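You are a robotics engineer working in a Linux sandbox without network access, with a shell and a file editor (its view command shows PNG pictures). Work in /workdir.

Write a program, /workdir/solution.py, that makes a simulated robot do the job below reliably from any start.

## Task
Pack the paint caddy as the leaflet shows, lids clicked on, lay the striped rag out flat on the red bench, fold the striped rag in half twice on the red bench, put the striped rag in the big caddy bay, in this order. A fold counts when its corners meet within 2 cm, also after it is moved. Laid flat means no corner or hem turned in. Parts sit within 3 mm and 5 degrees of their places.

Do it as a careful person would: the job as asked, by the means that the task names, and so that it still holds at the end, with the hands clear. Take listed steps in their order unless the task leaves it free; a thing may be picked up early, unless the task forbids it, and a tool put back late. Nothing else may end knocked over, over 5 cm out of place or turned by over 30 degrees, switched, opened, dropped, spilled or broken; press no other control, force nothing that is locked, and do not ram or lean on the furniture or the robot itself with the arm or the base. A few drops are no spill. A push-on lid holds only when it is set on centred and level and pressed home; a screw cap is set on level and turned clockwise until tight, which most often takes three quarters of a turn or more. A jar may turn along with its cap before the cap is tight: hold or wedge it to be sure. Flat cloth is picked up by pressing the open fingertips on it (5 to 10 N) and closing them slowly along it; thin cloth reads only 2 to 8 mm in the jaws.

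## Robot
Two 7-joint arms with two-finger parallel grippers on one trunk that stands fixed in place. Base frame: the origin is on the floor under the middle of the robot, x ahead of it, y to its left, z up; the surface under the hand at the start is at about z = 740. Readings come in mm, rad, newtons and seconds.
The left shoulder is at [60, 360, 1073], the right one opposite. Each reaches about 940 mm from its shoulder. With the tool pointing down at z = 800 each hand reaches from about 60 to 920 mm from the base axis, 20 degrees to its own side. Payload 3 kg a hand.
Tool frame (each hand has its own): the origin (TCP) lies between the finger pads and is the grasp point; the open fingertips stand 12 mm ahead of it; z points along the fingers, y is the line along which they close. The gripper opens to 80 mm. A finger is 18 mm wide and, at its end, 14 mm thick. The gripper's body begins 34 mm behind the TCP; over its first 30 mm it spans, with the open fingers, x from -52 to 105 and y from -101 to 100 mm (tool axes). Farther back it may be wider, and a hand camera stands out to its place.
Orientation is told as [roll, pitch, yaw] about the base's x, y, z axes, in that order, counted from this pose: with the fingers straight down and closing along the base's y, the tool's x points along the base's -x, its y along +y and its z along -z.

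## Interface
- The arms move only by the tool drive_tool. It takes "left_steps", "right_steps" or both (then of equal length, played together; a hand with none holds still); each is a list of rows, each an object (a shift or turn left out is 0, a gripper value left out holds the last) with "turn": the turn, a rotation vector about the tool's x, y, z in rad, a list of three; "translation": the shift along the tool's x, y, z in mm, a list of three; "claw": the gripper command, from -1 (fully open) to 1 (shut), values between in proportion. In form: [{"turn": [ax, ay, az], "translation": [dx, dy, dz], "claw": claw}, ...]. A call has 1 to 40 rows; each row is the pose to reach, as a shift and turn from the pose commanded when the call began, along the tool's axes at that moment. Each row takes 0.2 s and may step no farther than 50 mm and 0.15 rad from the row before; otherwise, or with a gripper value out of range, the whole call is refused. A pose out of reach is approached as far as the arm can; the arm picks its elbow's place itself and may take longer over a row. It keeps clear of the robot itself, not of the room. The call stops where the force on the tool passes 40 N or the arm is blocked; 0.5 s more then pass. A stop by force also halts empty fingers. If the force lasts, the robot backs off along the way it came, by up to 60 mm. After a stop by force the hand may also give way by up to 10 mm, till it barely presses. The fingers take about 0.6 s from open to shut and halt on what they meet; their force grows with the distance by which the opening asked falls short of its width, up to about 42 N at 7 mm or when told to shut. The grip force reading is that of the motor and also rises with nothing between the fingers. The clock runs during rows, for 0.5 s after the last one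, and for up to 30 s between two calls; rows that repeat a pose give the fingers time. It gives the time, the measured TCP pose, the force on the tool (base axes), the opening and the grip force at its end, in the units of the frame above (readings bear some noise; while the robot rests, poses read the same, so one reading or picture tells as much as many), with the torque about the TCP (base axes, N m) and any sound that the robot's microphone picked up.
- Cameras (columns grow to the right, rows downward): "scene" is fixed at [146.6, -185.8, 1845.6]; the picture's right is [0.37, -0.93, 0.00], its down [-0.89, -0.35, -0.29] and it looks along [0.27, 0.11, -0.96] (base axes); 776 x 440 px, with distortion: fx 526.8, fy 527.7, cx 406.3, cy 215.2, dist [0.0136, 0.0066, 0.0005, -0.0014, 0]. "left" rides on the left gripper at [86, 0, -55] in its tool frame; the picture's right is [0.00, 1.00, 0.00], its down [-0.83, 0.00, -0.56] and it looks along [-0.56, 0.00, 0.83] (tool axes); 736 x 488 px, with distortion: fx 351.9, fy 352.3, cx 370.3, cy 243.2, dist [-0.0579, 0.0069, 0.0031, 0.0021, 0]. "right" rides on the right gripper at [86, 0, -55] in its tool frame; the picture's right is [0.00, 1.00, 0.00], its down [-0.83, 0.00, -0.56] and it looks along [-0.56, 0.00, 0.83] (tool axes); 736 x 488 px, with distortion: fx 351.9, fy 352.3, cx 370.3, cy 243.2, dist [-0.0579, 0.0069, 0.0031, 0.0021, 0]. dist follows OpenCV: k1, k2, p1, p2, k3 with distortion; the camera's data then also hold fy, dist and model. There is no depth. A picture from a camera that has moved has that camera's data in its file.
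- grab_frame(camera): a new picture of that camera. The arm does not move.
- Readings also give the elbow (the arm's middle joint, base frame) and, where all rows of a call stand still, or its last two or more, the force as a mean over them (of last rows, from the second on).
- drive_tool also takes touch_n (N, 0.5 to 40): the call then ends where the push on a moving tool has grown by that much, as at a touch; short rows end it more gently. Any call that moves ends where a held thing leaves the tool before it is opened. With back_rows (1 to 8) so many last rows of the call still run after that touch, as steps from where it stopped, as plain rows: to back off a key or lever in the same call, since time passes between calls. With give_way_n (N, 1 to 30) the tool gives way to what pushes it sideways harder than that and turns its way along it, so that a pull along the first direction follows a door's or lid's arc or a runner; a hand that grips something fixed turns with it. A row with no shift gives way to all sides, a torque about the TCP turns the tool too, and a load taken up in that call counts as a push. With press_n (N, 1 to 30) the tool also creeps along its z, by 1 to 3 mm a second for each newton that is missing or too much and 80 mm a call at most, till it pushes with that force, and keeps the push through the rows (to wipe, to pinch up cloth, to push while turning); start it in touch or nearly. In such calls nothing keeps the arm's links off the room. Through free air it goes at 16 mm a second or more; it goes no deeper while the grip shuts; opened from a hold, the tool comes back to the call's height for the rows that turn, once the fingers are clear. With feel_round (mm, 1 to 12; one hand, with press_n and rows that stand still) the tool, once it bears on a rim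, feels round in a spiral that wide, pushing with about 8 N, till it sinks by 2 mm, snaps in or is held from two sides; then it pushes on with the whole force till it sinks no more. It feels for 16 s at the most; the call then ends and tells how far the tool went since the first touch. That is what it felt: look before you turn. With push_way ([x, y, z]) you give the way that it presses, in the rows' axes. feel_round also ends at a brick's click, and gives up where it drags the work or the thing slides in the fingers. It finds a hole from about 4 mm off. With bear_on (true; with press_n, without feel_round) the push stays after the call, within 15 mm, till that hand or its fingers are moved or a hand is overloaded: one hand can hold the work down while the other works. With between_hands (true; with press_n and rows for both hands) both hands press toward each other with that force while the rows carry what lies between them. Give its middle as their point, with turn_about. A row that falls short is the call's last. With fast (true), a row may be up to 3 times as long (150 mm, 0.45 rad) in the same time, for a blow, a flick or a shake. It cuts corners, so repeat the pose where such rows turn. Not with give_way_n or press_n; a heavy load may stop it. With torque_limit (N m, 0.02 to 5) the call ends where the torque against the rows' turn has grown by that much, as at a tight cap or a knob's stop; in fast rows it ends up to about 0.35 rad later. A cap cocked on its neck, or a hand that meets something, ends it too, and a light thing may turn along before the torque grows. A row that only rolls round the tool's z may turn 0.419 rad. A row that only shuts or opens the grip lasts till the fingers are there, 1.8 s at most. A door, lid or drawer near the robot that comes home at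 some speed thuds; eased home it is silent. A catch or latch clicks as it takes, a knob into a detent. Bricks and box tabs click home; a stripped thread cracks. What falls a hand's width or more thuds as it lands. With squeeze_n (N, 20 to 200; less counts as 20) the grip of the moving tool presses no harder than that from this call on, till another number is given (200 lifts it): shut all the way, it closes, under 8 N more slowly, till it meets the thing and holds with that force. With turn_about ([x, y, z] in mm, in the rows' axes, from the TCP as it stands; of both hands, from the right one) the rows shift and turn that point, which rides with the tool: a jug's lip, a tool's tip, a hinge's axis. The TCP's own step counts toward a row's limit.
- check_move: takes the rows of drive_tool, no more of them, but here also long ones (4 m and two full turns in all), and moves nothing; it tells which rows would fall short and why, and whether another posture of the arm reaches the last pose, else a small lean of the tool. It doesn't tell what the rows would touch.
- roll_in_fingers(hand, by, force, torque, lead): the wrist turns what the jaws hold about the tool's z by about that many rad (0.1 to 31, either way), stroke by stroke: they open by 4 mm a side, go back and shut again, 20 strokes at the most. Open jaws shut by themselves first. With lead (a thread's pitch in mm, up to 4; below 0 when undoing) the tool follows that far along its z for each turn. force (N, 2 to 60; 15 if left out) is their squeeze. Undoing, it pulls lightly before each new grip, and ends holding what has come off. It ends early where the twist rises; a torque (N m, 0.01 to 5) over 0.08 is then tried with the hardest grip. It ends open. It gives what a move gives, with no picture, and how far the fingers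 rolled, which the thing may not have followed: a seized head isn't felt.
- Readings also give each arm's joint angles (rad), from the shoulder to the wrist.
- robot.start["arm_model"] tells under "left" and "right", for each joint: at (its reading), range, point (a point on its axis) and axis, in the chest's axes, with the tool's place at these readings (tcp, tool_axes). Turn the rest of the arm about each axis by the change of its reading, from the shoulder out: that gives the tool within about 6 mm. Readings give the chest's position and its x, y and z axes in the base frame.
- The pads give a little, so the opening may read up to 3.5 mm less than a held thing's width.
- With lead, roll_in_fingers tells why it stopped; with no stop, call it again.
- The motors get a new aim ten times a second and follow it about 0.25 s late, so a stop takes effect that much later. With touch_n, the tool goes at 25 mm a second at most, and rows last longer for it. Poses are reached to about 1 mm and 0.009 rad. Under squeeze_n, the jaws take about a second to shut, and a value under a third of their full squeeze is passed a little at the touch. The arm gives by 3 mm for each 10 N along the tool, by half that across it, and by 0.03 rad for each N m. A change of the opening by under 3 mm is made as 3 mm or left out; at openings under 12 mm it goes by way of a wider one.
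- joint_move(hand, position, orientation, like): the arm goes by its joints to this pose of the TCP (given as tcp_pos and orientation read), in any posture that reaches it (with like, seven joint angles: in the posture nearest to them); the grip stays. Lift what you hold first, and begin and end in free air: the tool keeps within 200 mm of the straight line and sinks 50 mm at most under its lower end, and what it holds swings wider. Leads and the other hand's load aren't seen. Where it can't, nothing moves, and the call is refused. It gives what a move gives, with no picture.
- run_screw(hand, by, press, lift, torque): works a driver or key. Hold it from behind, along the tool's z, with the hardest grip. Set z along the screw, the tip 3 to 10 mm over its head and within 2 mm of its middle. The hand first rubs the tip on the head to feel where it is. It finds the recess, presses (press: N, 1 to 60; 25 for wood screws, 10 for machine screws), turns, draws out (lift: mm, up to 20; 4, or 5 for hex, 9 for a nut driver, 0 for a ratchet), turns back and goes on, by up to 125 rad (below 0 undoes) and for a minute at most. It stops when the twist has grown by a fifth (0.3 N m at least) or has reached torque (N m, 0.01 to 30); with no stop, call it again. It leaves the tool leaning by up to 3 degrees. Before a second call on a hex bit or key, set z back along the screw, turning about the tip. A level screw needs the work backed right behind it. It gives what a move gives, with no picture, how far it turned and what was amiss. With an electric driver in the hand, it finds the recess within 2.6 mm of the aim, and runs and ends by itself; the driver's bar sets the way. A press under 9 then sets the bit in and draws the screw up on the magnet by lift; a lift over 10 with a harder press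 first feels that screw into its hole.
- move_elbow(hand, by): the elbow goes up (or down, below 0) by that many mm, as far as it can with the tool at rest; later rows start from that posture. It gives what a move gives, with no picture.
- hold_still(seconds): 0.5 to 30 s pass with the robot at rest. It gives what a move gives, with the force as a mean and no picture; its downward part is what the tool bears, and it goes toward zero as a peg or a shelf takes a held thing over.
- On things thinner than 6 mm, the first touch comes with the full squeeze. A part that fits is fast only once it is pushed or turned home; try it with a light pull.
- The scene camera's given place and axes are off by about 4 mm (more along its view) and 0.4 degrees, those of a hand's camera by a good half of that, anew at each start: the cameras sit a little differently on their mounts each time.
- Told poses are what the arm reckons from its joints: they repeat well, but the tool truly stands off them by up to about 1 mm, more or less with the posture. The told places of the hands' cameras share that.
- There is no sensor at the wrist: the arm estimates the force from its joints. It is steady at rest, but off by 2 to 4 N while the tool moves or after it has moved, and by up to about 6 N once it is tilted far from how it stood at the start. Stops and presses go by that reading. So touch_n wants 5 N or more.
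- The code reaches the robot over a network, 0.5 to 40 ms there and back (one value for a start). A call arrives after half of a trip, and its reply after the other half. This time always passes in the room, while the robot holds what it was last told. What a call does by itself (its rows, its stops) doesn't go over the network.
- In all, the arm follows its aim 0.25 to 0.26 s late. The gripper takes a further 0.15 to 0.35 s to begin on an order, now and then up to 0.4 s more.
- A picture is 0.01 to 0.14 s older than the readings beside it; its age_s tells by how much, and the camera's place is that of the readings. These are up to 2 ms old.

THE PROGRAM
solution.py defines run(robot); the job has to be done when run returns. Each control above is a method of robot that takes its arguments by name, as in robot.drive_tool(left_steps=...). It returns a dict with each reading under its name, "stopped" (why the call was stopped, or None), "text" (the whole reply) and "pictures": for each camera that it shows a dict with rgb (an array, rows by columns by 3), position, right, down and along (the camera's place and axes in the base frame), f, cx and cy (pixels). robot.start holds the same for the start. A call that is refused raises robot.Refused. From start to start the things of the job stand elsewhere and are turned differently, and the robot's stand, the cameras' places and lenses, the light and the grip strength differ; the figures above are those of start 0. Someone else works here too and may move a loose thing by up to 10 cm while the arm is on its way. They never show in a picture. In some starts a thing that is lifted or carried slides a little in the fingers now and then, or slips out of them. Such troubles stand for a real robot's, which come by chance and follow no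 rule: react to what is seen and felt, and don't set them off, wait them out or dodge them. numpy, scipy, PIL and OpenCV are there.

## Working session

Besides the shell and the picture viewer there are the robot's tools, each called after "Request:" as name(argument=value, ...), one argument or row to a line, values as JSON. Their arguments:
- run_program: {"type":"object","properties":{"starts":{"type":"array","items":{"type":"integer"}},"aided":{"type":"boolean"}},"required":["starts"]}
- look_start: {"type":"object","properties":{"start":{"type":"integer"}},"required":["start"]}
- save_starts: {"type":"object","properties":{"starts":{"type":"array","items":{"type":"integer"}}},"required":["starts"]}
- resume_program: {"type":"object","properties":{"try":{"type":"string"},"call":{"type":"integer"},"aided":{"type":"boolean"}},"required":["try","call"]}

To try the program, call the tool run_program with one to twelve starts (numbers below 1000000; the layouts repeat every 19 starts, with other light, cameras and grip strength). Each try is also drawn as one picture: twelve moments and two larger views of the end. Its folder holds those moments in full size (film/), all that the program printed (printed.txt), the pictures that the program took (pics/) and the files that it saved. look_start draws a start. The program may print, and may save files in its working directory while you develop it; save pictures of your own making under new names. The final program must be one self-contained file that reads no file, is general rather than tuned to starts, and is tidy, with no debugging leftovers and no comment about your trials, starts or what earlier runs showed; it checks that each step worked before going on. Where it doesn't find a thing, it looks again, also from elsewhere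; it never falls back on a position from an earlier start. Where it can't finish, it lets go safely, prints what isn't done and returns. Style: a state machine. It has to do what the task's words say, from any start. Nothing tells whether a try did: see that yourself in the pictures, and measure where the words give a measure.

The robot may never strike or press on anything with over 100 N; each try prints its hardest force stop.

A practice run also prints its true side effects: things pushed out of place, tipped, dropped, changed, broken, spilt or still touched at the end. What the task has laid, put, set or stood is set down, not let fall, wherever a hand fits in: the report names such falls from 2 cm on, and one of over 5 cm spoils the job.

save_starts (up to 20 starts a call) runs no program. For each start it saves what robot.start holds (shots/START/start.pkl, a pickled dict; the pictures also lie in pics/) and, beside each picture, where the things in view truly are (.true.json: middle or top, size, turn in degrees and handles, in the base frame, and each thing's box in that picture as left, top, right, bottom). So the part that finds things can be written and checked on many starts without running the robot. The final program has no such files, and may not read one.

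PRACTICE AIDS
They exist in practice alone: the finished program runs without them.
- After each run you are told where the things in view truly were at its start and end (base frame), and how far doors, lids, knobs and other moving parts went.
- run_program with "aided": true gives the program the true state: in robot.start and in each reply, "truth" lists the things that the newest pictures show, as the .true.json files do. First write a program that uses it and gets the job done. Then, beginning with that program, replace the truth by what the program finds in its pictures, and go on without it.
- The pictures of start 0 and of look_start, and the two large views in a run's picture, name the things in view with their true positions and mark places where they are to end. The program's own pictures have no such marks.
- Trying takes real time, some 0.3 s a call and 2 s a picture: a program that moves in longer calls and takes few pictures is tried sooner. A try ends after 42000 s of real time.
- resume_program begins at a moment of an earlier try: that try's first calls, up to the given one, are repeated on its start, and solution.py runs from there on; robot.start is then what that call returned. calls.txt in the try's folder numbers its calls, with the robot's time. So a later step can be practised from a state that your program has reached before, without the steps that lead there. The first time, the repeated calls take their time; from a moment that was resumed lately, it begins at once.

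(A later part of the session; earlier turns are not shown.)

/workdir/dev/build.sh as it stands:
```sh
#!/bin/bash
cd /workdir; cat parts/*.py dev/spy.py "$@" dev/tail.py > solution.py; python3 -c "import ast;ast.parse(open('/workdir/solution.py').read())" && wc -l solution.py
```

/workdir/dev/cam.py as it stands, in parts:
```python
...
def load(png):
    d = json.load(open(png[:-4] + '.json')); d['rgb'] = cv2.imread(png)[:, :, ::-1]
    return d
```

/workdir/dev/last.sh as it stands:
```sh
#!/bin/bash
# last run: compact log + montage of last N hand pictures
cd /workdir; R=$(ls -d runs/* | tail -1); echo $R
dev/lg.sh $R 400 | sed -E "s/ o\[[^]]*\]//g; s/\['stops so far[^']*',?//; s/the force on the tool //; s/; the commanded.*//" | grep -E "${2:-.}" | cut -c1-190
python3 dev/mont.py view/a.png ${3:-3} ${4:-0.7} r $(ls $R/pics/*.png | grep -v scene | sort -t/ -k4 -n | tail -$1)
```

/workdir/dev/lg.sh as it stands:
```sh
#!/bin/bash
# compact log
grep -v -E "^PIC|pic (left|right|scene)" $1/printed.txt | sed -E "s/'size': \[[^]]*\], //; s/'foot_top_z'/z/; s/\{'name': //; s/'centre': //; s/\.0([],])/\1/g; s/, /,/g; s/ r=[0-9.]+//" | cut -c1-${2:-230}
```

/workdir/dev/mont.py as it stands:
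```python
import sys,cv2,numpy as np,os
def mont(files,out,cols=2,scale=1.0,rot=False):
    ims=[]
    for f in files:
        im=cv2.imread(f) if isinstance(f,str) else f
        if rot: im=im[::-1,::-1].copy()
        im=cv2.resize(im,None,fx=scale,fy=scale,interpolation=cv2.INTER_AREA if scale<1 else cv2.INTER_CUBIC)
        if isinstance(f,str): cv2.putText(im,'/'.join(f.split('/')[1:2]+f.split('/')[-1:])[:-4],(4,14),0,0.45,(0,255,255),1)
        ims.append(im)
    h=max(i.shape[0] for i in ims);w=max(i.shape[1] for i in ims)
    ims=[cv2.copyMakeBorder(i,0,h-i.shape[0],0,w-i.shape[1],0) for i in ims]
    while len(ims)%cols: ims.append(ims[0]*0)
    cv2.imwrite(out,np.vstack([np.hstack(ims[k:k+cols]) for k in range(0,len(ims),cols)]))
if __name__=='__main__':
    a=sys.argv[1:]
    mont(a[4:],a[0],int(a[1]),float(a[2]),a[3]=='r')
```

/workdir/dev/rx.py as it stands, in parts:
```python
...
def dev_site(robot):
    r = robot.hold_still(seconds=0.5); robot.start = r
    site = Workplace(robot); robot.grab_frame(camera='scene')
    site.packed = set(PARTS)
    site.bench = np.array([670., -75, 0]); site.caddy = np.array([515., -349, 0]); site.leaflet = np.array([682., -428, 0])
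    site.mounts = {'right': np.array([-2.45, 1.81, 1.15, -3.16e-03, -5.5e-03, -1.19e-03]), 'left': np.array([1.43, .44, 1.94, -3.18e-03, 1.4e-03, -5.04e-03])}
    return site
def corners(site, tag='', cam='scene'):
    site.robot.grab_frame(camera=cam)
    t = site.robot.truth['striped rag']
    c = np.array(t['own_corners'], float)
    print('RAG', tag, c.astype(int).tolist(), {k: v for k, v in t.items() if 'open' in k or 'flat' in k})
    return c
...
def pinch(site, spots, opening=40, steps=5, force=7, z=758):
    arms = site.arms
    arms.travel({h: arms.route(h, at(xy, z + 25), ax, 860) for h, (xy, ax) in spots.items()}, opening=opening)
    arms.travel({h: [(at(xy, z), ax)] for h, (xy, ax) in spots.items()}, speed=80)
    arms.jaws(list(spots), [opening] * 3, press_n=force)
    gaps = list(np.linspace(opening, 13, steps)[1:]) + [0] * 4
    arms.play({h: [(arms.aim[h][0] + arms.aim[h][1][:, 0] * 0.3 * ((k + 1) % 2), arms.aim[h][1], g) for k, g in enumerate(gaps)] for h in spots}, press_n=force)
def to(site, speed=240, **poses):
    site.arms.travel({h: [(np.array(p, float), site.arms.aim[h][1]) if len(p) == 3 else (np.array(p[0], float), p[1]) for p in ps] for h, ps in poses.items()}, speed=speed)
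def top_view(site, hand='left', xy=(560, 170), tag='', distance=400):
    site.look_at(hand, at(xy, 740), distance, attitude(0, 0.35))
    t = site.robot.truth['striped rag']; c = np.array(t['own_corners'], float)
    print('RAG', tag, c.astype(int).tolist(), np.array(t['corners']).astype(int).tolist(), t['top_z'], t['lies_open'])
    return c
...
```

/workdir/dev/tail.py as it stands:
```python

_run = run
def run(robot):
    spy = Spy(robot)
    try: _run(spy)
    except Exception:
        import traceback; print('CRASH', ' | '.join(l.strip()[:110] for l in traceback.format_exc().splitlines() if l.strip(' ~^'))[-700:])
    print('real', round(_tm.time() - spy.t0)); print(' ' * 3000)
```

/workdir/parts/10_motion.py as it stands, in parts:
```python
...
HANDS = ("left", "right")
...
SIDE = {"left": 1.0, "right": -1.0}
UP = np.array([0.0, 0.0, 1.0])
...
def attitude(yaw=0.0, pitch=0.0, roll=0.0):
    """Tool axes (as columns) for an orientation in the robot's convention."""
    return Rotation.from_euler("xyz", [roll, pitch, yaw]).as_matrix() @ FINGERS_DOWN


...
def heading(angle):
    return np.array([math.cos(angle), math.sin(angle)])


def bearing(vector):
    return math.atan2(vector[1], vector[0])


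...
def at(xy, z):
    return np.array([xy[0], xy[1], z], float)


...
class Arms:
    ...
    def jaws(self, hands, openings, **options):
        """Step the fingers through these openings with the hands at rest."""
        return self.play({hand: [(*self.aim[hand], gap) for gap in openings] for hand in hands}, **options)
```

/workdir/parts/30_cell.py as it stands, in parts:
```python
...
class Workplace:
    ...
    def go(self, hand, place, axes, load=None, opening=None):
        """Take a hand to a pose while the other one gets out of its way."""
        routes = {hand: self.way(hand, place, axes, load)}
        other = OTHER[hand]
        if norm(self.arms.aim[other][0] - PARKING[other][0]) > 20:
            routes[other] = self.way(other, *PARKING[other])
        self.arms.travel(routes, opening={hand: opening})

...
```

View /workdir/view/a.png

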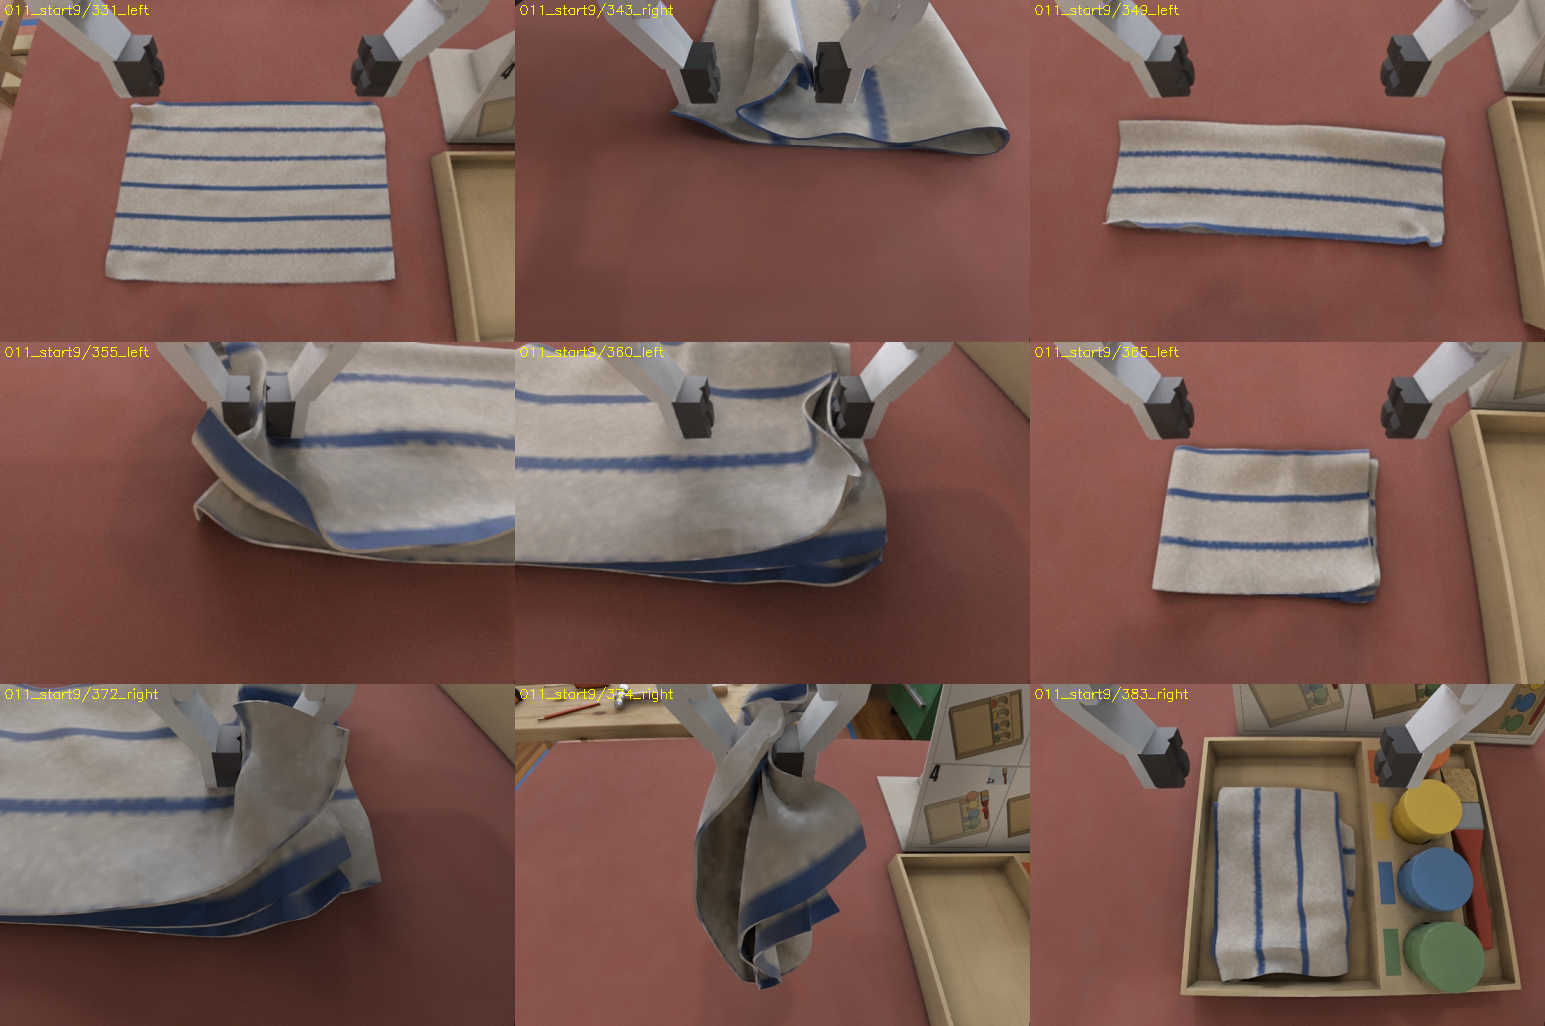

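View /workdir/view/b.png

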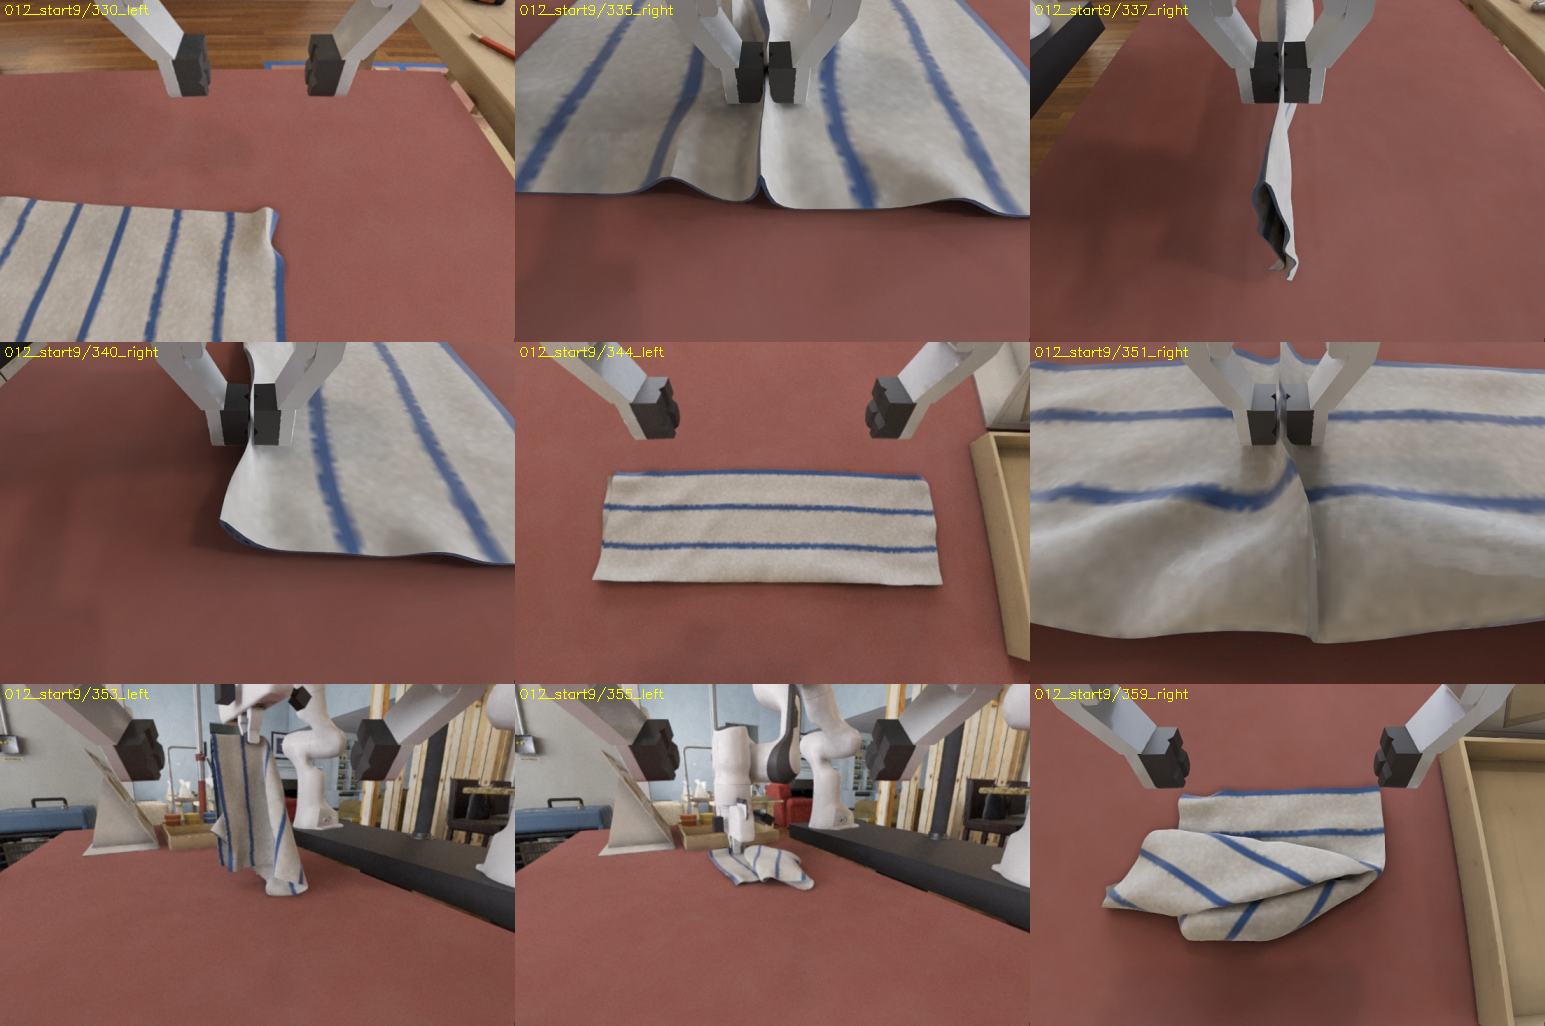

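```bash
cd /workdir; tail -45 runs/012_start9/calls.txt | cut -c1-110 | head -30; cat > dev/e4.py <<'E'
def run(robot):
    site = dev_site(robot); arms = site.arms
    c = corners(site, 'strip', 'left')
    mid = c[:, :2].mean(0) - (66, 0)
    site.go('right', at(mid, 800), attitude(0))
    pinch(site, {'right': (mid, attitude(0))}, opening=80, steps=9, force=9, z=760)
    c = corners(site, 'pinched', 'right')
    p = arms.aim['right'][0]
    to(site, speed=120, right=[p + (0, 0, 220)], left=[((800, 330, 900), attitude(-2.4, -0.9))])
    corners(site, 'hung', 'left'); corners(site, 'hung', 'right')
    to(site, speed=200, left=[((600, 520, 950), attitude(-1.6, -0.7))])
    to(site, speed=120, right=[p + (0, 60, 210), p + (0, 5, 175), p + (0, -145, 35), p + (0, -185, 10)])
    corners(site, 'laid', 'right')
    arms.jaws(['right'], [60])
    corners(site, 'open', 'right')
    to(site, right=[arms.aim['right'][0] + UP * 100])
    c = top_view(site, 'right', (540, 0), 'twice', 260)
    box = np.array(robot.truth['striped rag']['corners'])
    q = np.array([p[0], np.sort(box[:, 1])[:2].mean() + 24])
    pinch(site, {'right': (q, attitude(0))}, opening=80, steps=9, force=9, z=764)
    corners(site, 'pinched', 'right')
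    p = arms.aim['right'][0]
    to(site, speed=120, right=[p + (0, 50, 120), p + (0, 80, 270)])
    corners(site, 'hung', 'right')
    to(site, speed=150, right=[((640, -280, 1030), attitude(-math.pi / 2)), ((640, -280, 965), attitude(-math.pi / 2))])
    corners(site, 'dipped', 'right')
    to(site, speed=100, right=[(595, -280, 930), (475, -280, 810), (440, -280, 774)])
    corners(site, 'laid', 'right')
    arms.jaws(['right'], [60])
    to(site, right=[arms.aim['right'][0] + UP * 100])
    c = top_view(site, 'right', (520, -280), 'bay', 300)
E
dev/build.sh dev/rx.py dev/e4.py
```

```text
286 363.9 s hold_still
287 363.9 s grab_frame
288 363.9 s grab_frame
289 369.7 s drive_tool
290 370.8 s drive_tool
291 371.9 s drive_tool
292 379.2 s drive_tool
293 379.2 s grab_frame
294 381.5 s drive_tool
295 381.5 s grab_frame
296 384.8 s drive_tool
297 384.8 s grab_frame
298 386.1 s drive_tool
299 387.5 s drive_tool
300 391.0 s drive_tool
301 391.0 s grab_frame
302 394.7 s drive_tool
303 396.2 s drive_tool
304 397.3 s drive_tool
305 398.4 s drive_tool
306 405.9 s drive_tool
307 405.9 s grab_frame
308 410.4 s drive_tool
309 410.4 s grab_frame
310 414.6 s drive_tool
311 414.6 s grab_frame
312 416.4 s drive_tool
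313 417.7 s drive_tool
314 422.4 s drive_tool
315 422.4 s grab_frame
1652 solution.py
```

Request:
resume_program(
  try="012_start9",
  call=301,
  aided=true,
)

```text
start 9: the program ran to its end; ended at 408 s after 10 calls; force stops 0; side effects: pc rag is still touched; picture: runs/013_start9/film.png
truly, at the start (base frame, mm): green sample pot middle [479.0, 191.0, 771.0], turned -9.0 degrees; blue sample pot middle [604.0, 316.0, 771.0], turned -62.0 degrees; yellow sample pot middle [380.0, 408.0, 771.0], turned -61.0 degrees; orange sample pot middle [456.0, 80.0, 771.0], turned 76.0 degrees; sash brush middle [486.0, -114.0, 748.0], turned -90.0 degrees; green pot lid middle [582.0, 219.0, 747.0], turned -164.0 degrees; blue pot lid middle [461.0, -21.0, 747.0], turned -41.0 degrees; yellow pot lid middle [524.0, 443.0, 747.0], turned -158.0 degrees; orange pot lid middle [459.0, 313.0, 747.0], turned 36.0 degrees; striped rag middle [631.0, 46.0, 756.0], its own corners [[511.0, 56.0, 741.0], [593.0, 109.0, 742.0], [786.0, 87.0, 741.0], [678.0, -31.0, 777.0]], 23% lying open; red bench top [670.0, -75.0, 740.0], turned -90.0 degrees; big caddy bay top [515.0, -281.0, 746.0], turned -90.0 degrees; leaflet middle [778.0, -428.0, 873.0], turned -91.0 degrees; paint caddy middle [515.0, -350.0, 758.0], turned -90.0 degrees
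truly, at the end (base frame, mm): green sample pot middle [412.0, -423.0, 777.0], turned -10.0 degrees; blue sample pot middle [480.0, -423.0, 777.0], turned -61.0 degrees; yellow sample pot middle [550.0, -425.0, 777.0], turned -59.0 degrees; orange sample pot middle [618.0, -425.0, 777.0], turned 77.0 degrees; sash brush middle [515.0, -487.0, 768.0], turned -90.0 degrees; green pot lid middle [412.0, -423.0, 806.0], turned 173.0 degrees; blue pot lid middle [480.0, -423.0, 806.0], turned -40.0 degrees; yellow pot lid middle [550.0, -425.0, 806.0], turned -158.0 degrees; orange pot lid middle [618.0, -425.0, 806.0], turned 36.0 degrees; striped rag middle [543.0, 119.0, 855.0], its own corners [[606.0, 111.0, 755.0], [588.0, 117.0, 762.0], [601.0, 126.0, 746.0], [607.0, 132.0, 759.0]], 6% lying open; red bench top [670.0, -75.0, 740.0], turned -90.0 degrees; big caddy bay top [515.0, -280.0, 746.0], turned -90.0 degrees
```

```bash
cd /workdir; dev/last.sh 3; grep -A3 CRASH runs/013_start9/printed.txt | cut -c1-700
```

```text
runs/013_start9
  #1 t=392.0 L0 [540.6,111.1,975.4] F[1.5,2.3,-0.5] w79.6 R0 [559.6,-400.7,1067.1] F[-1.1,-0.4,0.4] w40.1 {'seconds': 0.5} 
RAG strip [[603,-102,741],[589,-86,741],[604,332,748],[613,323,743]] {'lies_open': 0.51}
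  #4 t=395.4 L14 [399.9,680.7,999.2] F[2.2,0.1,-1.3] w79.6 R14 [535.9,116.2,798.2] F[-0.8,-0.1,-0.1] w40.1  
  #5 t=396.9 R5 [535.9,116.1,783.7] F[-0.8,-0.4,-0.1] w79.9  
  #6 t=398.0 R3 [536.2,116.2,758.7] F[-0.7,0.5,-0.7] w79.9  
  #7 t=399.1 R3 [537.1,117,754.5] F[-3.4,-2.5,9.8] w79.9 {'press_n': 9} 
  #8 t=402.8 R12 [537,117.8,756.4] F[-2.1,1.3,10.7] w8.2 {'press_n': 9} 
RAG pinched [[604,-68,741],[590,-54,741],[603,302,748],[612,293,743]] {'lies_open': 0.43}
  #10 t=407.8 L25 [747.7,376,913.9] F[2.4,1.1,-0.6] w79.6 R25 [536.8,118.4,950.3] F[-0.9,0.8,-0.5] w3.7  ['left hand out of reach,approached as far as the arm can: row 22 (row 22: the arm is
CRASH Traceback (most recent call last): | File "solution.py",line 1649,in run | try: _run(spy) | File "solution.py",line 1622,in run | to(site,speed=120,right=[p + (0,0,220)],left=[((800,33
real 123
                                                                                                                                                                                              
CRASH Traceback (most recent call last): | File "solution.py", line 1649, in run | try: _run(spy) | File "solution.py", line 1622, in run | to(site, speed=120, right=[p + (0, 0, 220)], left=[((800, 330, 900), attitude(-2.4, -0.9))]) | File "solution.py", line 1596, in to | site.arms.travel({h: [(np.array(p, float), site.arms.aim[h][1]) if len(p) == 3 else (np.array(p[0], float), p[ | File "solution.py", line 203, in travel | return self.play(rows, **options) | File "solution.py", line 154, in play | raise Setback("a hand fell short of its aim") | <run_path>.Setback: a hand fell short of its aim
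real 123
                                                                                                                                                                                                                                                                                                                                                                                                                                                                                                                                                                                                                                                                                                                            
```

View /workdir/view/a.png

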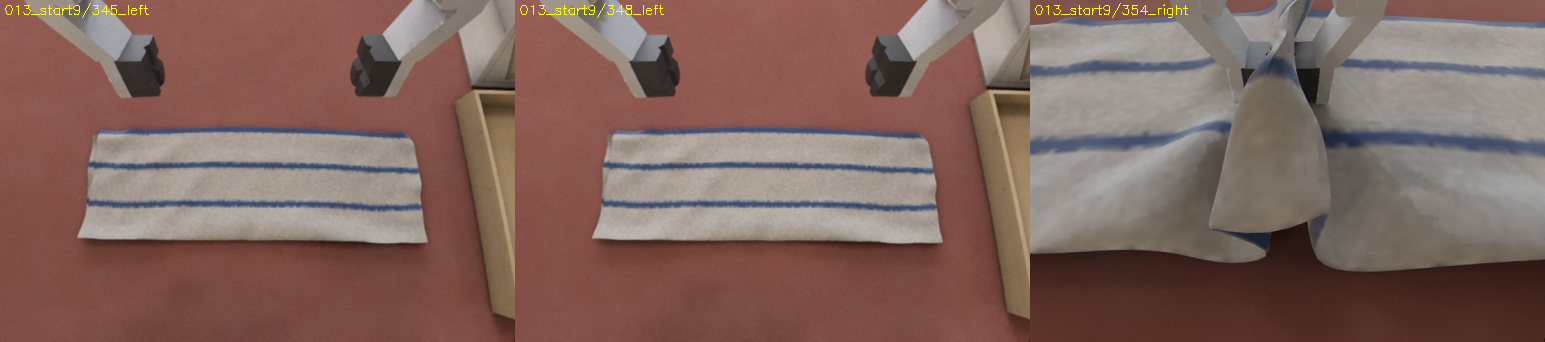

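```bash
cd /workdir; tail -4 runs/013_start9/calls.txt
cat > dev/e4.py <<'E'
def run(robot):
    site = dev_site(robot); arms = site.arms
    p = np.array([537, 117.8, 756.4])
    to(site, speed=120, right=[p + (0, 0, 220)], left=[((600, 520, 950), attitude(-1.6, -0.7))])
    corners(site, 'hung', 'left'); corners(site, 'hung', 'right')
    to(site, speed=120, right=[p + (0, 60, 205), p + (0, 5, 170), p + (0, -135, 35), p + (0, -175, 10)])
    corners(site, 'laid', 'right')
    arms.jaws(['right'], [60])
    corners(site, 'open', 'right')
    to(site, right=[arms.aim['right'][0] + UP * 100])
    c = top_view(site, 'right', (540, 0), 'twice', 260)
    box = np.array(robot.truth['striped rag']['corners'])
    q = np.array([p[0], np.sort(box[:, 1])[:2].mean() + 24])
    pinch(site, {'right': (q, attitude(0))}, opening=80, steps=9, force=9, z=764)
    corners(site, 'pinched', 'right')
    p = arms.aim['right'][0]
    to(site, speed=120, right=[p + (0, 50, 120), p + (0, 80, 270)])
    corners(site, 'hung', 'right')
    to(site, speed=150, right=[((640, -280, 1030), attitude(-math.pi / 2)), ((640, -280, 965), attitude(-math.pi / 2))])
    corners(site, 'dipped', 'right')
    to(site, speed=100, right=[(595, -280, 930), (475, -280, 810), (440, -280, 774)])
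    corners(site, 'laid', 'right')
    arms.jaws(['right'], [60])
    to(site, right=[arms.aim['right'][0] + UP * 100])
    c = top_view(site, 'right', (520, -280), 'bay', 300)
E
dev/build.sh dev/rx.py dev/e4.py
```

```text
308 399.1 s drive_tool
309 402.8 s drive_tool
310 402.8 s grab_frame
311 407.8 s drive_tool
1646 solution.py
```

Request:
resume_program(
  try="013_start9",
  call=310,
  aided=true,
)

```text
start 9: the program ran to its end; ended at 444 s after 27 calls; force stops 0; side effects: none; picture: runs/014_start9/film.png
truly, at the start (base frame, mm): green sample pot middle [479.0, 191.0, 771.0], turned -9.0 degrees; blue sample pot middle [604.0, 316.0, 771.0], turned -62.0 degrees; yellow sample pot middle [380.0, 408.0, 771.0], turned -61.0 degrees; orange sample pot middle [456.0, 80.0, 771.0], turned 76.0 degrees; sash brush middle [486.0, -114.0, 748.0], turned -90.0 degrees; green pot lid middle [582.0, 219.0, 747.0], turned -164.0 degrees; blue pot lid middle [461.0, -21.0, 747.0], turned -41.0 degrees; yellow pot lid middle [524.0, 443.0, 747.0], turned -158.0 degrees; orange pot lid middle [459.0, 313.0, 747.0], turned 36.0 degrees; striped rag middle [631.0, 46.0, 756.0], its own corners [[511.0, 56.0, 741.0], [593.0, 109.0, 742.0], [786.0, 87.0, 741.0], [678.0, -31.0, 777.0]], 23% lying open; red bench top [670.0, -75.0, 740.0], turned -90.0 degrees; big caddy bay top [515.0, -281.0, 746.0], turned -90.0 degrees; leaflet middle [778.0, -428.0, 873.0], turned -91.0 degrees; paint caddy middle [515.0, -350.0, 758.0], turned -90.0 degrees
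truly, at the end (base frame, mm): green sample pot middle [412.0, -423.0, 777.0], turned -10.0 degrees; blue sample pot middle [480.0, -423.0, 777.0], turned -61.0 degrees; yellow sample pot middle [550.0, -425.0, 777.0], turned -59.0 degrees; orange sample pot middle [618.0, -425.0, 777.0], turned 77.0 degrees; sash brush middle [515.0, -487.0, 768.0], turned -90.0 degrees; green pot lid middle [412.0, -423.0, 806.0], turned 173.0 degrees; blue pot lid middle [480.0, -423.0, 806.0], turned -40.0 degrees; yellow pot lid middle [550.0, -425.0, 806.0], turned -158.0 degrees; orange pot lid middle [618.0, -425.0, 806.0], turned 36.0 degrees; striped rag middle [488.0, -286.0, 752.0], its own corners [[572.0, -346.0, 747.0], [568.0, -340.0, 750.0], [594.0, -357.0, 750.0], [597.0, -356.0, 754.0]], 25% lying open; red bench top [670.0, -75.0, 740.0], turned -90.0 degrees; big caddy bay top [515.0, -280.0, 746.0], turned -90.0 degrees; paint caddy middle [515.0, -349.0, 758.0], turned -90.0 degrees; leaflet middle [778.0, -428.0, 873.0], turned -91.0 degrees
```

```bash
cd /workdir; dev/last.sh 12 'RAG|CRASH|real|press' 4 0.55
```

```text
runs/014_start9
RAG hung [[606,113,776],[586,118,782],[600,129,767],[605,135,779]] {'lies_open': 0.06}
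RAG hung [[606,114,776],[586,118,782],[600,129,767],[605,135,779]] {'lies_open': 0.06}
RAG laid [[611,88,742],[585,102,744],[604,119,750],[607,116,752]] {'lies_open': 0.23}
RAG open [[611,89,742],[585,102,744],[604,119,749],[607,116,751]] {'lies_open': 0.25}
RAG twice [[611,89,742],[585,102,744],[604,119,749],[608,115,750]] [[465,114,757],[468,-93,741],[610,-101,756],[604,119,749]] 766.0 0.26
  #15 t=423.1 R3 [537.8,-72.6,755.3] F[-2.1,-0.3,6] w79.6 {'press_n': 9} 
  #16 t=427.6 R12 [538.7,-70.9,755.3] F[-2.5,0.5,11.4] w5.4 {'press_n': 9} 
RAG pinched [[611,63,741],[585,73,744],[604,89,748],[608,81,748]] {'lies_open': 0.21}
RAG hung [[604,16,852],[595,23,863],[610,31,850],[614,32,857]] {'lies_open': 0.06}
RAG dipped [[642,-345,796],[650,-340,808],[656,-354,795],[657,-357,802]] {'lies_open': 0.06}
RAG laid [[572,-346,747],[568,-340,750],[594,-358,750],[597,-356,754]] {'lies_open': 0.22}
RAG bay [[572,-346,747],[568,-340,750],[594,-357,750],[597,-356,754]] [[389,-223,763],[383,-347,764],[597,-356,754],[595,-213,752]] 783.0 0.25
real 357
```

View /workdir/view/a.png

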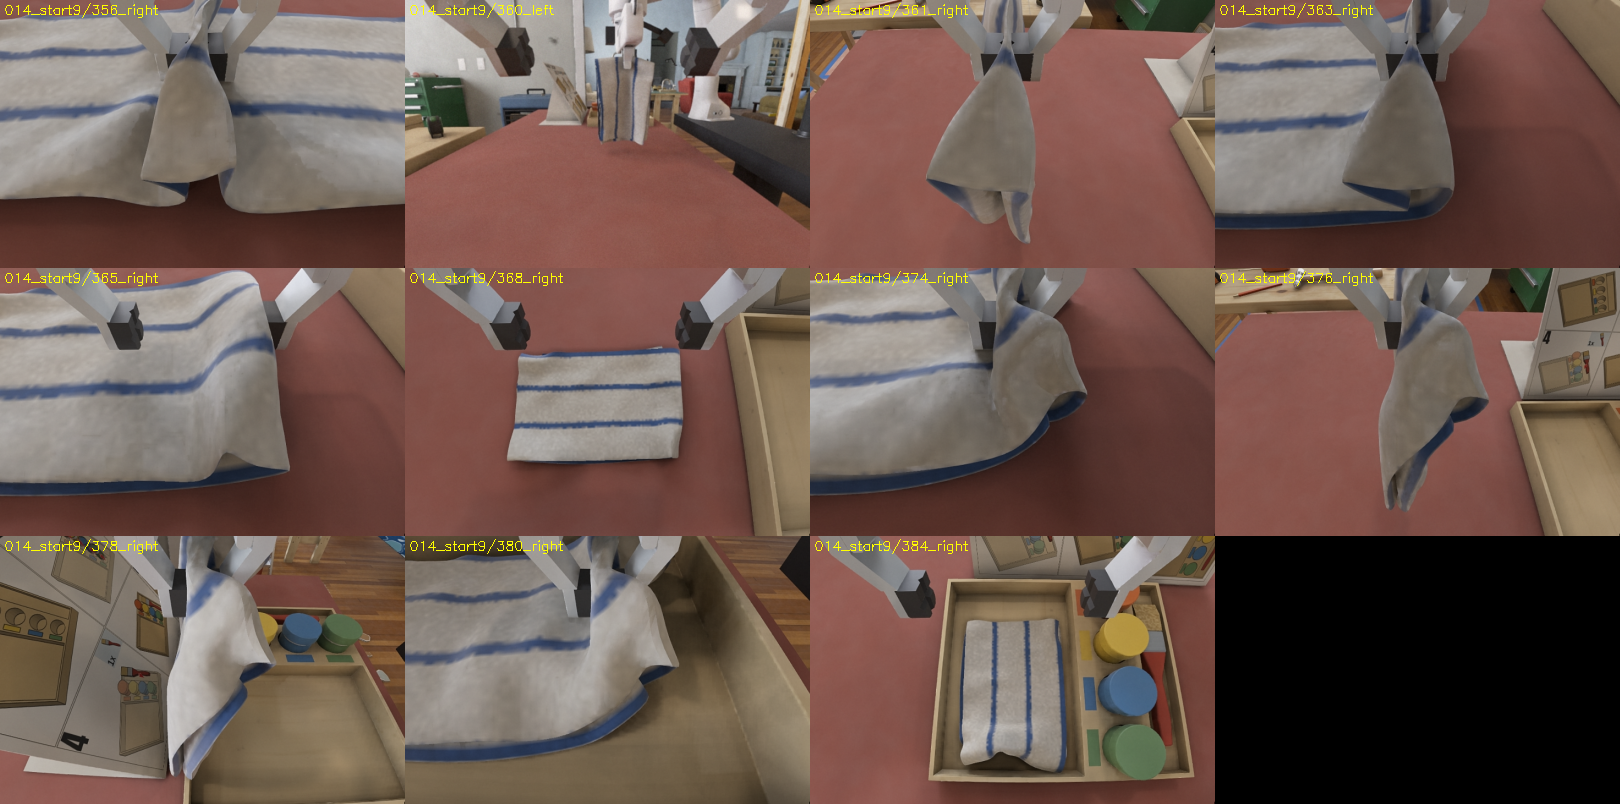

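```bash
cd /workdir
cat > dev/e4.py <<'E'
def run(robot):
    site = dev_site(robot); arms = site.arms
    c = corners(site, 'flat', 'left')
    mids = {'left': (c[3] + c[2])[:2] / 2, 'right': (c[0] + c[1])[:2] / 2}
    pinch(site, {h: (mids[h] + (3, -55 * SIDE[h]), attitude(-SIDE[h] * math.pi / 2)) for h in HANDS})
    p = {h: arms.aim[h][0] for h in HANDS}
    to(site, speed=120, **{h: [p[h] + (0, 0, 165), p[h] + (100, 0, 160)] for h in HANDS})
    corners(site, 'hung', 'right')
    to(site, speed=120, **{h: [p[h] + (-60, 0, 30), p[h] + (-90, 0, 8)] for h in HANDS})
    corners(site, 'laid', 'right')
    to(site, speed=80, **{h: [p[h] + (-150, 0, 8)] for h in HANDS})
    corners(site, 'dragged', 'right')
    arms.jaws(HANDS, [40])
    to(site, **{h: [arms.aim[h][0] + UP * 100] for h in HANDS})
    c = top_view(site, 'left', (560, 110), 'folded', 330)
    yaw = bearing(c[2] + c[3] - c[0] - c[1]) - math.pi / 2
    mid = c[:, :2].mean(0) - 68 * heading(yaw)
    site.go('right', at(mid, 800), attitude(yaw))
    pinch(site, {'right': (mid, attitude(yaw))}, opening=80, steps=9, force=9, z=760)
    c = corners(site, 'pinched', 'right')
    p = arms.aim['right'][0]
    A = attitude(math.pi / 2)
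    to(site, speed=150, right=[p + (0, 0, 220), ((730, 20, 965), A)])
    corners(site, 'hung', 'right')
    to(site, speed=120, right=[(540, 20, 795), (505, 20, 768)])
    corners(site, 'laid', 'right')
    for x in (475, 445):
        to(site, speed=80, right=[(x, 20, 768)])
        corners(site, 'dragged', 'right')
    to(site, speed=80, right=[((425, 20, 768), attitude(math.pi / 2, 0, -0.4))])
    corners(site, 'tilted', 'right')
    arms.jaws(['right'], [30])
    corners(site, 'open', 'right')
    to(site, speed=80, right=[arms.aim['right'][0] + (-30, 0, 25), arms.aim['right'][0] + (-30, 0, 60)])
    c = top_view(site, 'right', (510, 20), 'twice', 260)
    box = np.array(robot.truth['striped rag']['corners'])
    q = box[np.argsort(box[:, 0])[:2], :2].mean(0) + (24, 0)
    pinch(site, {'right': (q, A)}, opening=80, steps=9, force=9, z=764)
    corners(site, 'pinched', 'right')
    p = arms.aim['right'][0]
    to(site, speed=120, right=[p + (100, 0, 120), p + (170, 0, 260)])
    corners(site, 'hung', 'right')
    to(site, speed=150, right=[((645, -272, 1010), A), ((645, -272, 950), A)])
    corners(site, 'dipped', 'right')
    to(site, speed=100, right=[(615, -272, 925), (485, -272, 805), (445, -272, 774)])
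    corners(site, 'laid', 'right')
    arms.jaws(['right'], [60])
    to(site, speed=80, right=[arms.aim['right'][0] + (-15, 0, 25), arms.aim['right'][0] + (-35, 0, 60)])
    c = top_view(site, 'right', (520, -280), 'bay', 300)
E
dev/build.sh dev/rx.py dev/e4.py
python3 - <<'E'
import json,glob
for d in sorted(glob.glob('/workdir/shots/*'),key=lambda s:int(s.split('/')[-1])):
    T={}
    for f in glob.glob(d+'/**/*.true.json',recursive=True):
        j=json.load(open(f)); j=j if isinstance(j,list) else j.get('things',j)
        for t in j: T[t['name']]=t
    g=lambda n,*k: next((T[n][x] for x in k if n in T and x in T[n]),None)
    print(d.split('/')[-1], g('red bench','top','centre'), g('leaflet','centre','middle'), g('leaflet','turn','turned','yaw_deg','turn_deg'), g('striped rag','centre','middle'), [[int(v) for v in c] for c in g('striped rag','own_corners') or []])
E
```

```text
1670 solution.py
0 [570.0, -75.0, 740.0] [774.0, -325.0, 873.0] None [531.0, 46.0, 756.0] [[411, 56, 741], [493, 109, 742], [686, 87, 741], [578, -31, 777]]
1 [620.0, -25.0, 740.0] [794.0, -333.0, 873.0] None [640.0, 79.0, 759.0] [[523, 75, 741], [598, 146, 741], [760, 135, 741], [674, -33, 741]]
2 [620.0, 25.0, 740.0] [796.0, -240.0, 873.0] None [627.0, 158.0, 759.0] [[521, 162, 741], [625, 206, 741], [793, 192, 741], [614, 206, 794]]
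3 [670.0, -75.0, 740.0] [845.0, -353.0, 873.0] None [654.0, 35.0, 754.0] [[534, 38, 741], [630, 97, 741], [784, 94, 741], [808, -44, 745]]
4 [720.0, -75.0, 740.0] [850.0, -331.0, 873.0] None [681.0, 46.0, 756.0] [[561, 56, 741], [643, 109, 742], [836, 87, 741], [728, -31, 777]]
5 [720.0, -25.0, 740.0] [921.0, -228.0, 873.0] None [681.0, 96.0, 756.0] [[561, 106, 741], [642, 159, 742], [836, 137, 741], [728, 19, 777]]
6 [670.0, 75.0, 740.0] [803.0, -259.0, 873.0] None [631.0, 196.0, 756.0] [[511, 206, 741], [593, 259, 742], [786, 237, 741], [678, 119, 777]]
7 [720.0, 25.0, 740.0] None None [688.0, 162.0, 758.0] [[598, 166, 741], [647, 205, 741], [833, 207, 741], [650, 70, 741]]
8 [770.0, 75.0, 740.0] None None [731.0, 196.0, 756.0] [[611, 206, 741], [692, 259, 742], [886, 237, 741], [778, 119, 777]]
9 [670.0, -75.0, 740.0] [778.0, -428.0, 873.0] None [631.0, 46.0, 756.0] [[511, 56, 741], [593, 109, 742], [786, 87, 741], [678, -31, 777]]
10 [620.0, -25.0, 740.0] [755.0, -344.0, 873.0] None [581.0, 96.0, 756.0] [[461, 106, 741], [542, 159, 742], [736, 137, 741], [628, 19, 777]]
11 [620.0, -75.0, 740.0] [806.0, -305.0, 873.0] None [581.0, 46.0, 756.0] [[461, 56, 741], [542, 109, 742], [736, 87, 741], [628, -31, 777]]
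12 [670.0, -125.0, 740.0] [852.0, -313.0, 873.0] None [616.0, -42.0, 755.0] [[494, -19, 741], [579, 28, 741], [743, 23, 741], [742, -171, 741]]
13 [720.0, 75.0, 740.0] None None [669.0, 177.0, 761.0] [[555, 180, 741], [632, 237, 741], [817, 233, 741], [674, 68, 755]]
14 [670.0, -75.0, 740.0] [841.0, -385.0, 873.0] None [631.0, 46.0, 756.0] [[511, 56, 741], [592, 109, 742], [786, 87, 741], [678, -31, 777]]
15 [770.0, 75.0, 740.0] None None [731.0, 196.0, 756.0] [[611, 206, 741], [693, 259, 742], [886, 237, 741], [778, 119, 777]]
16 [720.0, -125.0, 740.0] None None [699.0, 20.0, 758.0] [[577, 33, 741], [664, 85, 741], [828, 89, 741], [697, 5, 786]]
17 [720.0, -25.0, 740.0] [867.0, -251.0, 873.0] None [679.0, 84.0, 759.0] [[565, 83, 741], [657, 145, 743], [843, 122, 741], [709, -20, 741]]
18 [620.0, -25.0, 740.0] [808.0, -256.0, 873.0] None [632.0, 85.0, 763.0] [[515, 104, 741], [597, 143, 741], [760, 134, 741], [642, 3, 741]]
```

Request:
resume_program(
  try="008_start9",
  call=285,
  aided=true,
)

```text
start 9: the program ran to its end; ended at 456 s after 53 calls; force stops 0; side effects: none; picture: runs/015_start9/film.png
truly, at the start (base frame, mm): green sample pot middle [479.0, 191.0, 771.0], turned -9.0 degrees; blue sample pot middle [604.0, 316.0, 771.0], turned -62.0 degrees; yellow sample pot middle [380.0, 408.0, 771.0], turned -61.0 degrees; orange sample pot middle [456.0, 80.0, 771.0], turned 76.0 degrees; sash brush middle [486.0, -114.0, 748.0], turned -90.0 degrees; green pot lid middle [582.0, 219.0, 747.0], turned -164.0 degrees; blue pot lid middle [461.0, -21.0, 747.0], turned -41.0 degrees; yellow pot lid middle [524.0, 443.0, 747.0], turned -158.0 degrees; orange pot lid middle [459.0, 313.0, 747.0], turned 36.0 degrees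; striped rag middle [631.0, 46.0, 756.0], its own corners [[511.0, 56.0, 741.0], [593.0, 109.0, 742.0], [786.0, 87.0, 741.0], [678.0, -31.0, 777.0]], 23% lying open; red bench top [670.0, -75.0, 740.0], turned -90.0 degrees; big caddy bay top [515.0, -281.0, 746.0], turned -90.0 degrees; leaflet middle [778.0, -428.0, 873.0], turned -91.0 degrees; paint caddy middle [515.0, -350.0, 758.0], turned -90.0 degrees
truly, at the end (base frame, mm): green sample pot middle [412.0, -423.0, 777.0], turned -10.0 degrees; blue sample pot middle [480.0, -423.0, 777.0], turned -61.0 degrees; yellow sample pot middle [550.0, -425.0, 777.0], turned -59.0 degrees; orange sample pot middle [618.0, -425.0, 777.0], turned 77.0 degrees; sash brush middle [515.0, -487.0, 768.0], turned -90.0 degrees; green pot lid middle [412.0, -423.0, 806.0], turned 173.0 degrees; blue pot lid middle [480.0, -423.0, 806.0], turned -40.0 degrees; yellow pot lid middle [550.0, -425.0, 806.0], turned -158.0 degrees; orange pot lid middle [618.0, -425.0, 806.0], turned 36.0 degrees; striped rag middle [497.0, -277.0, 756.0], its own corners [[599.0, -197.0, 747.0], [606.0, -215.0, 747.0], [603.0, -210.0, 747.0], [552.0, -275.0, 747.0]], 24% lying open; big caddy bay top [515.0, -280.0, 746.0], turned -90.0 degrees; paint caddy middle [515.0, -349.0, 758.0], turned -90.0 degrees; leaflet middle [778.0, -428.0, 873.0], turned -91.0 degrees
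```

```bash
cd /workdir; dev/last.sh 16 'RAG|CRASH|real' 4 0.55
```

```text
runs/015_start9
RAG flat [[757,-99,741],[472,-90,754],[477,335,741],[760,319,742]] {'lies_open': 0.97}
RAG hung [[731,-97,766],[704,-91,768],[720,332,766],[731,323,766]] {'lies_open': 0.11}
RAG laid [[657,-100,741],[640,-86,741],[657,331,748],[665,322,742]] {'lies_open': 0.49}
RAG dragged [[597,-100,741],[580,-87,741],[597,331,748],[605,321,742]] {'lies_open': 0.49}
RAG folded [[597,-100,741],[580,-87,741],[597,331,748],[605,321,742]] [[460,326,753],[455,-100,754],[597,-100,741],[597,331,748]] 754.0 0.51
RAG pinched [[596,-66,741],[578,-53,741],[595,299,748],[603,289,743]] {'lies_open': 0.42}
RAG hung [[724,98,768],[720,65,772],[709,76,756],[704,83,777]] {'lies_open': 0.06}
RAG laid [[687,92,741],[678,60,743],[683,79,741],[631,90,741]] {'lies_open': 0.24}
RAG dragged [[655,96,741],[647,64,743],[652,84,741],[599,93,741]] {'lies_open': 0.23}
RAG dragged [[625,97,741],[617,64,743],[622,84,741],[569,93,741]] {'lies_open': 0.23}
RAG tilted [[610,97,741],[602,65,743],[607,84,741],[554,94,741]] {'lies_open': 0.24}
RAG open [[610,97,741],[602,65,743],[607,84,741],[554,94,741]] {'lies_open': 0.25}
RAG twice [[610,97,741],[602,65,743],[607,84,741],[554,94,741]] [[411,95,745],[396,-42,741],[606,-50,747],[610,97,741]] 778.0 0.25
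RAG pinched [[575,98,741],[573,67,743],[578,86,741],[527,95,741]] {'lies_open': 0.22}
RAG hung [[605,94,850],[606,71,855],[593,85,842],[549,27,868]] {'lies_open': 0.07}
RAG dipped [[646,-211,781],[650,-234,787],[635,-223,774],[602,-270,798]] {'lies_open': 0.08}
RAG laid [[594,-199,747],[600,-216,747],[598,-211,747],[550,-276,747]] {'lies_open': 0.22}
RAG bay [[599,-197,747],[606,-215,747],[603,-210,747],[552,-275,747]] [[403,-211,757],[395,-339,747],[604,-339,760],[599,-197,747]] 784.0 0.24
real 1002
```

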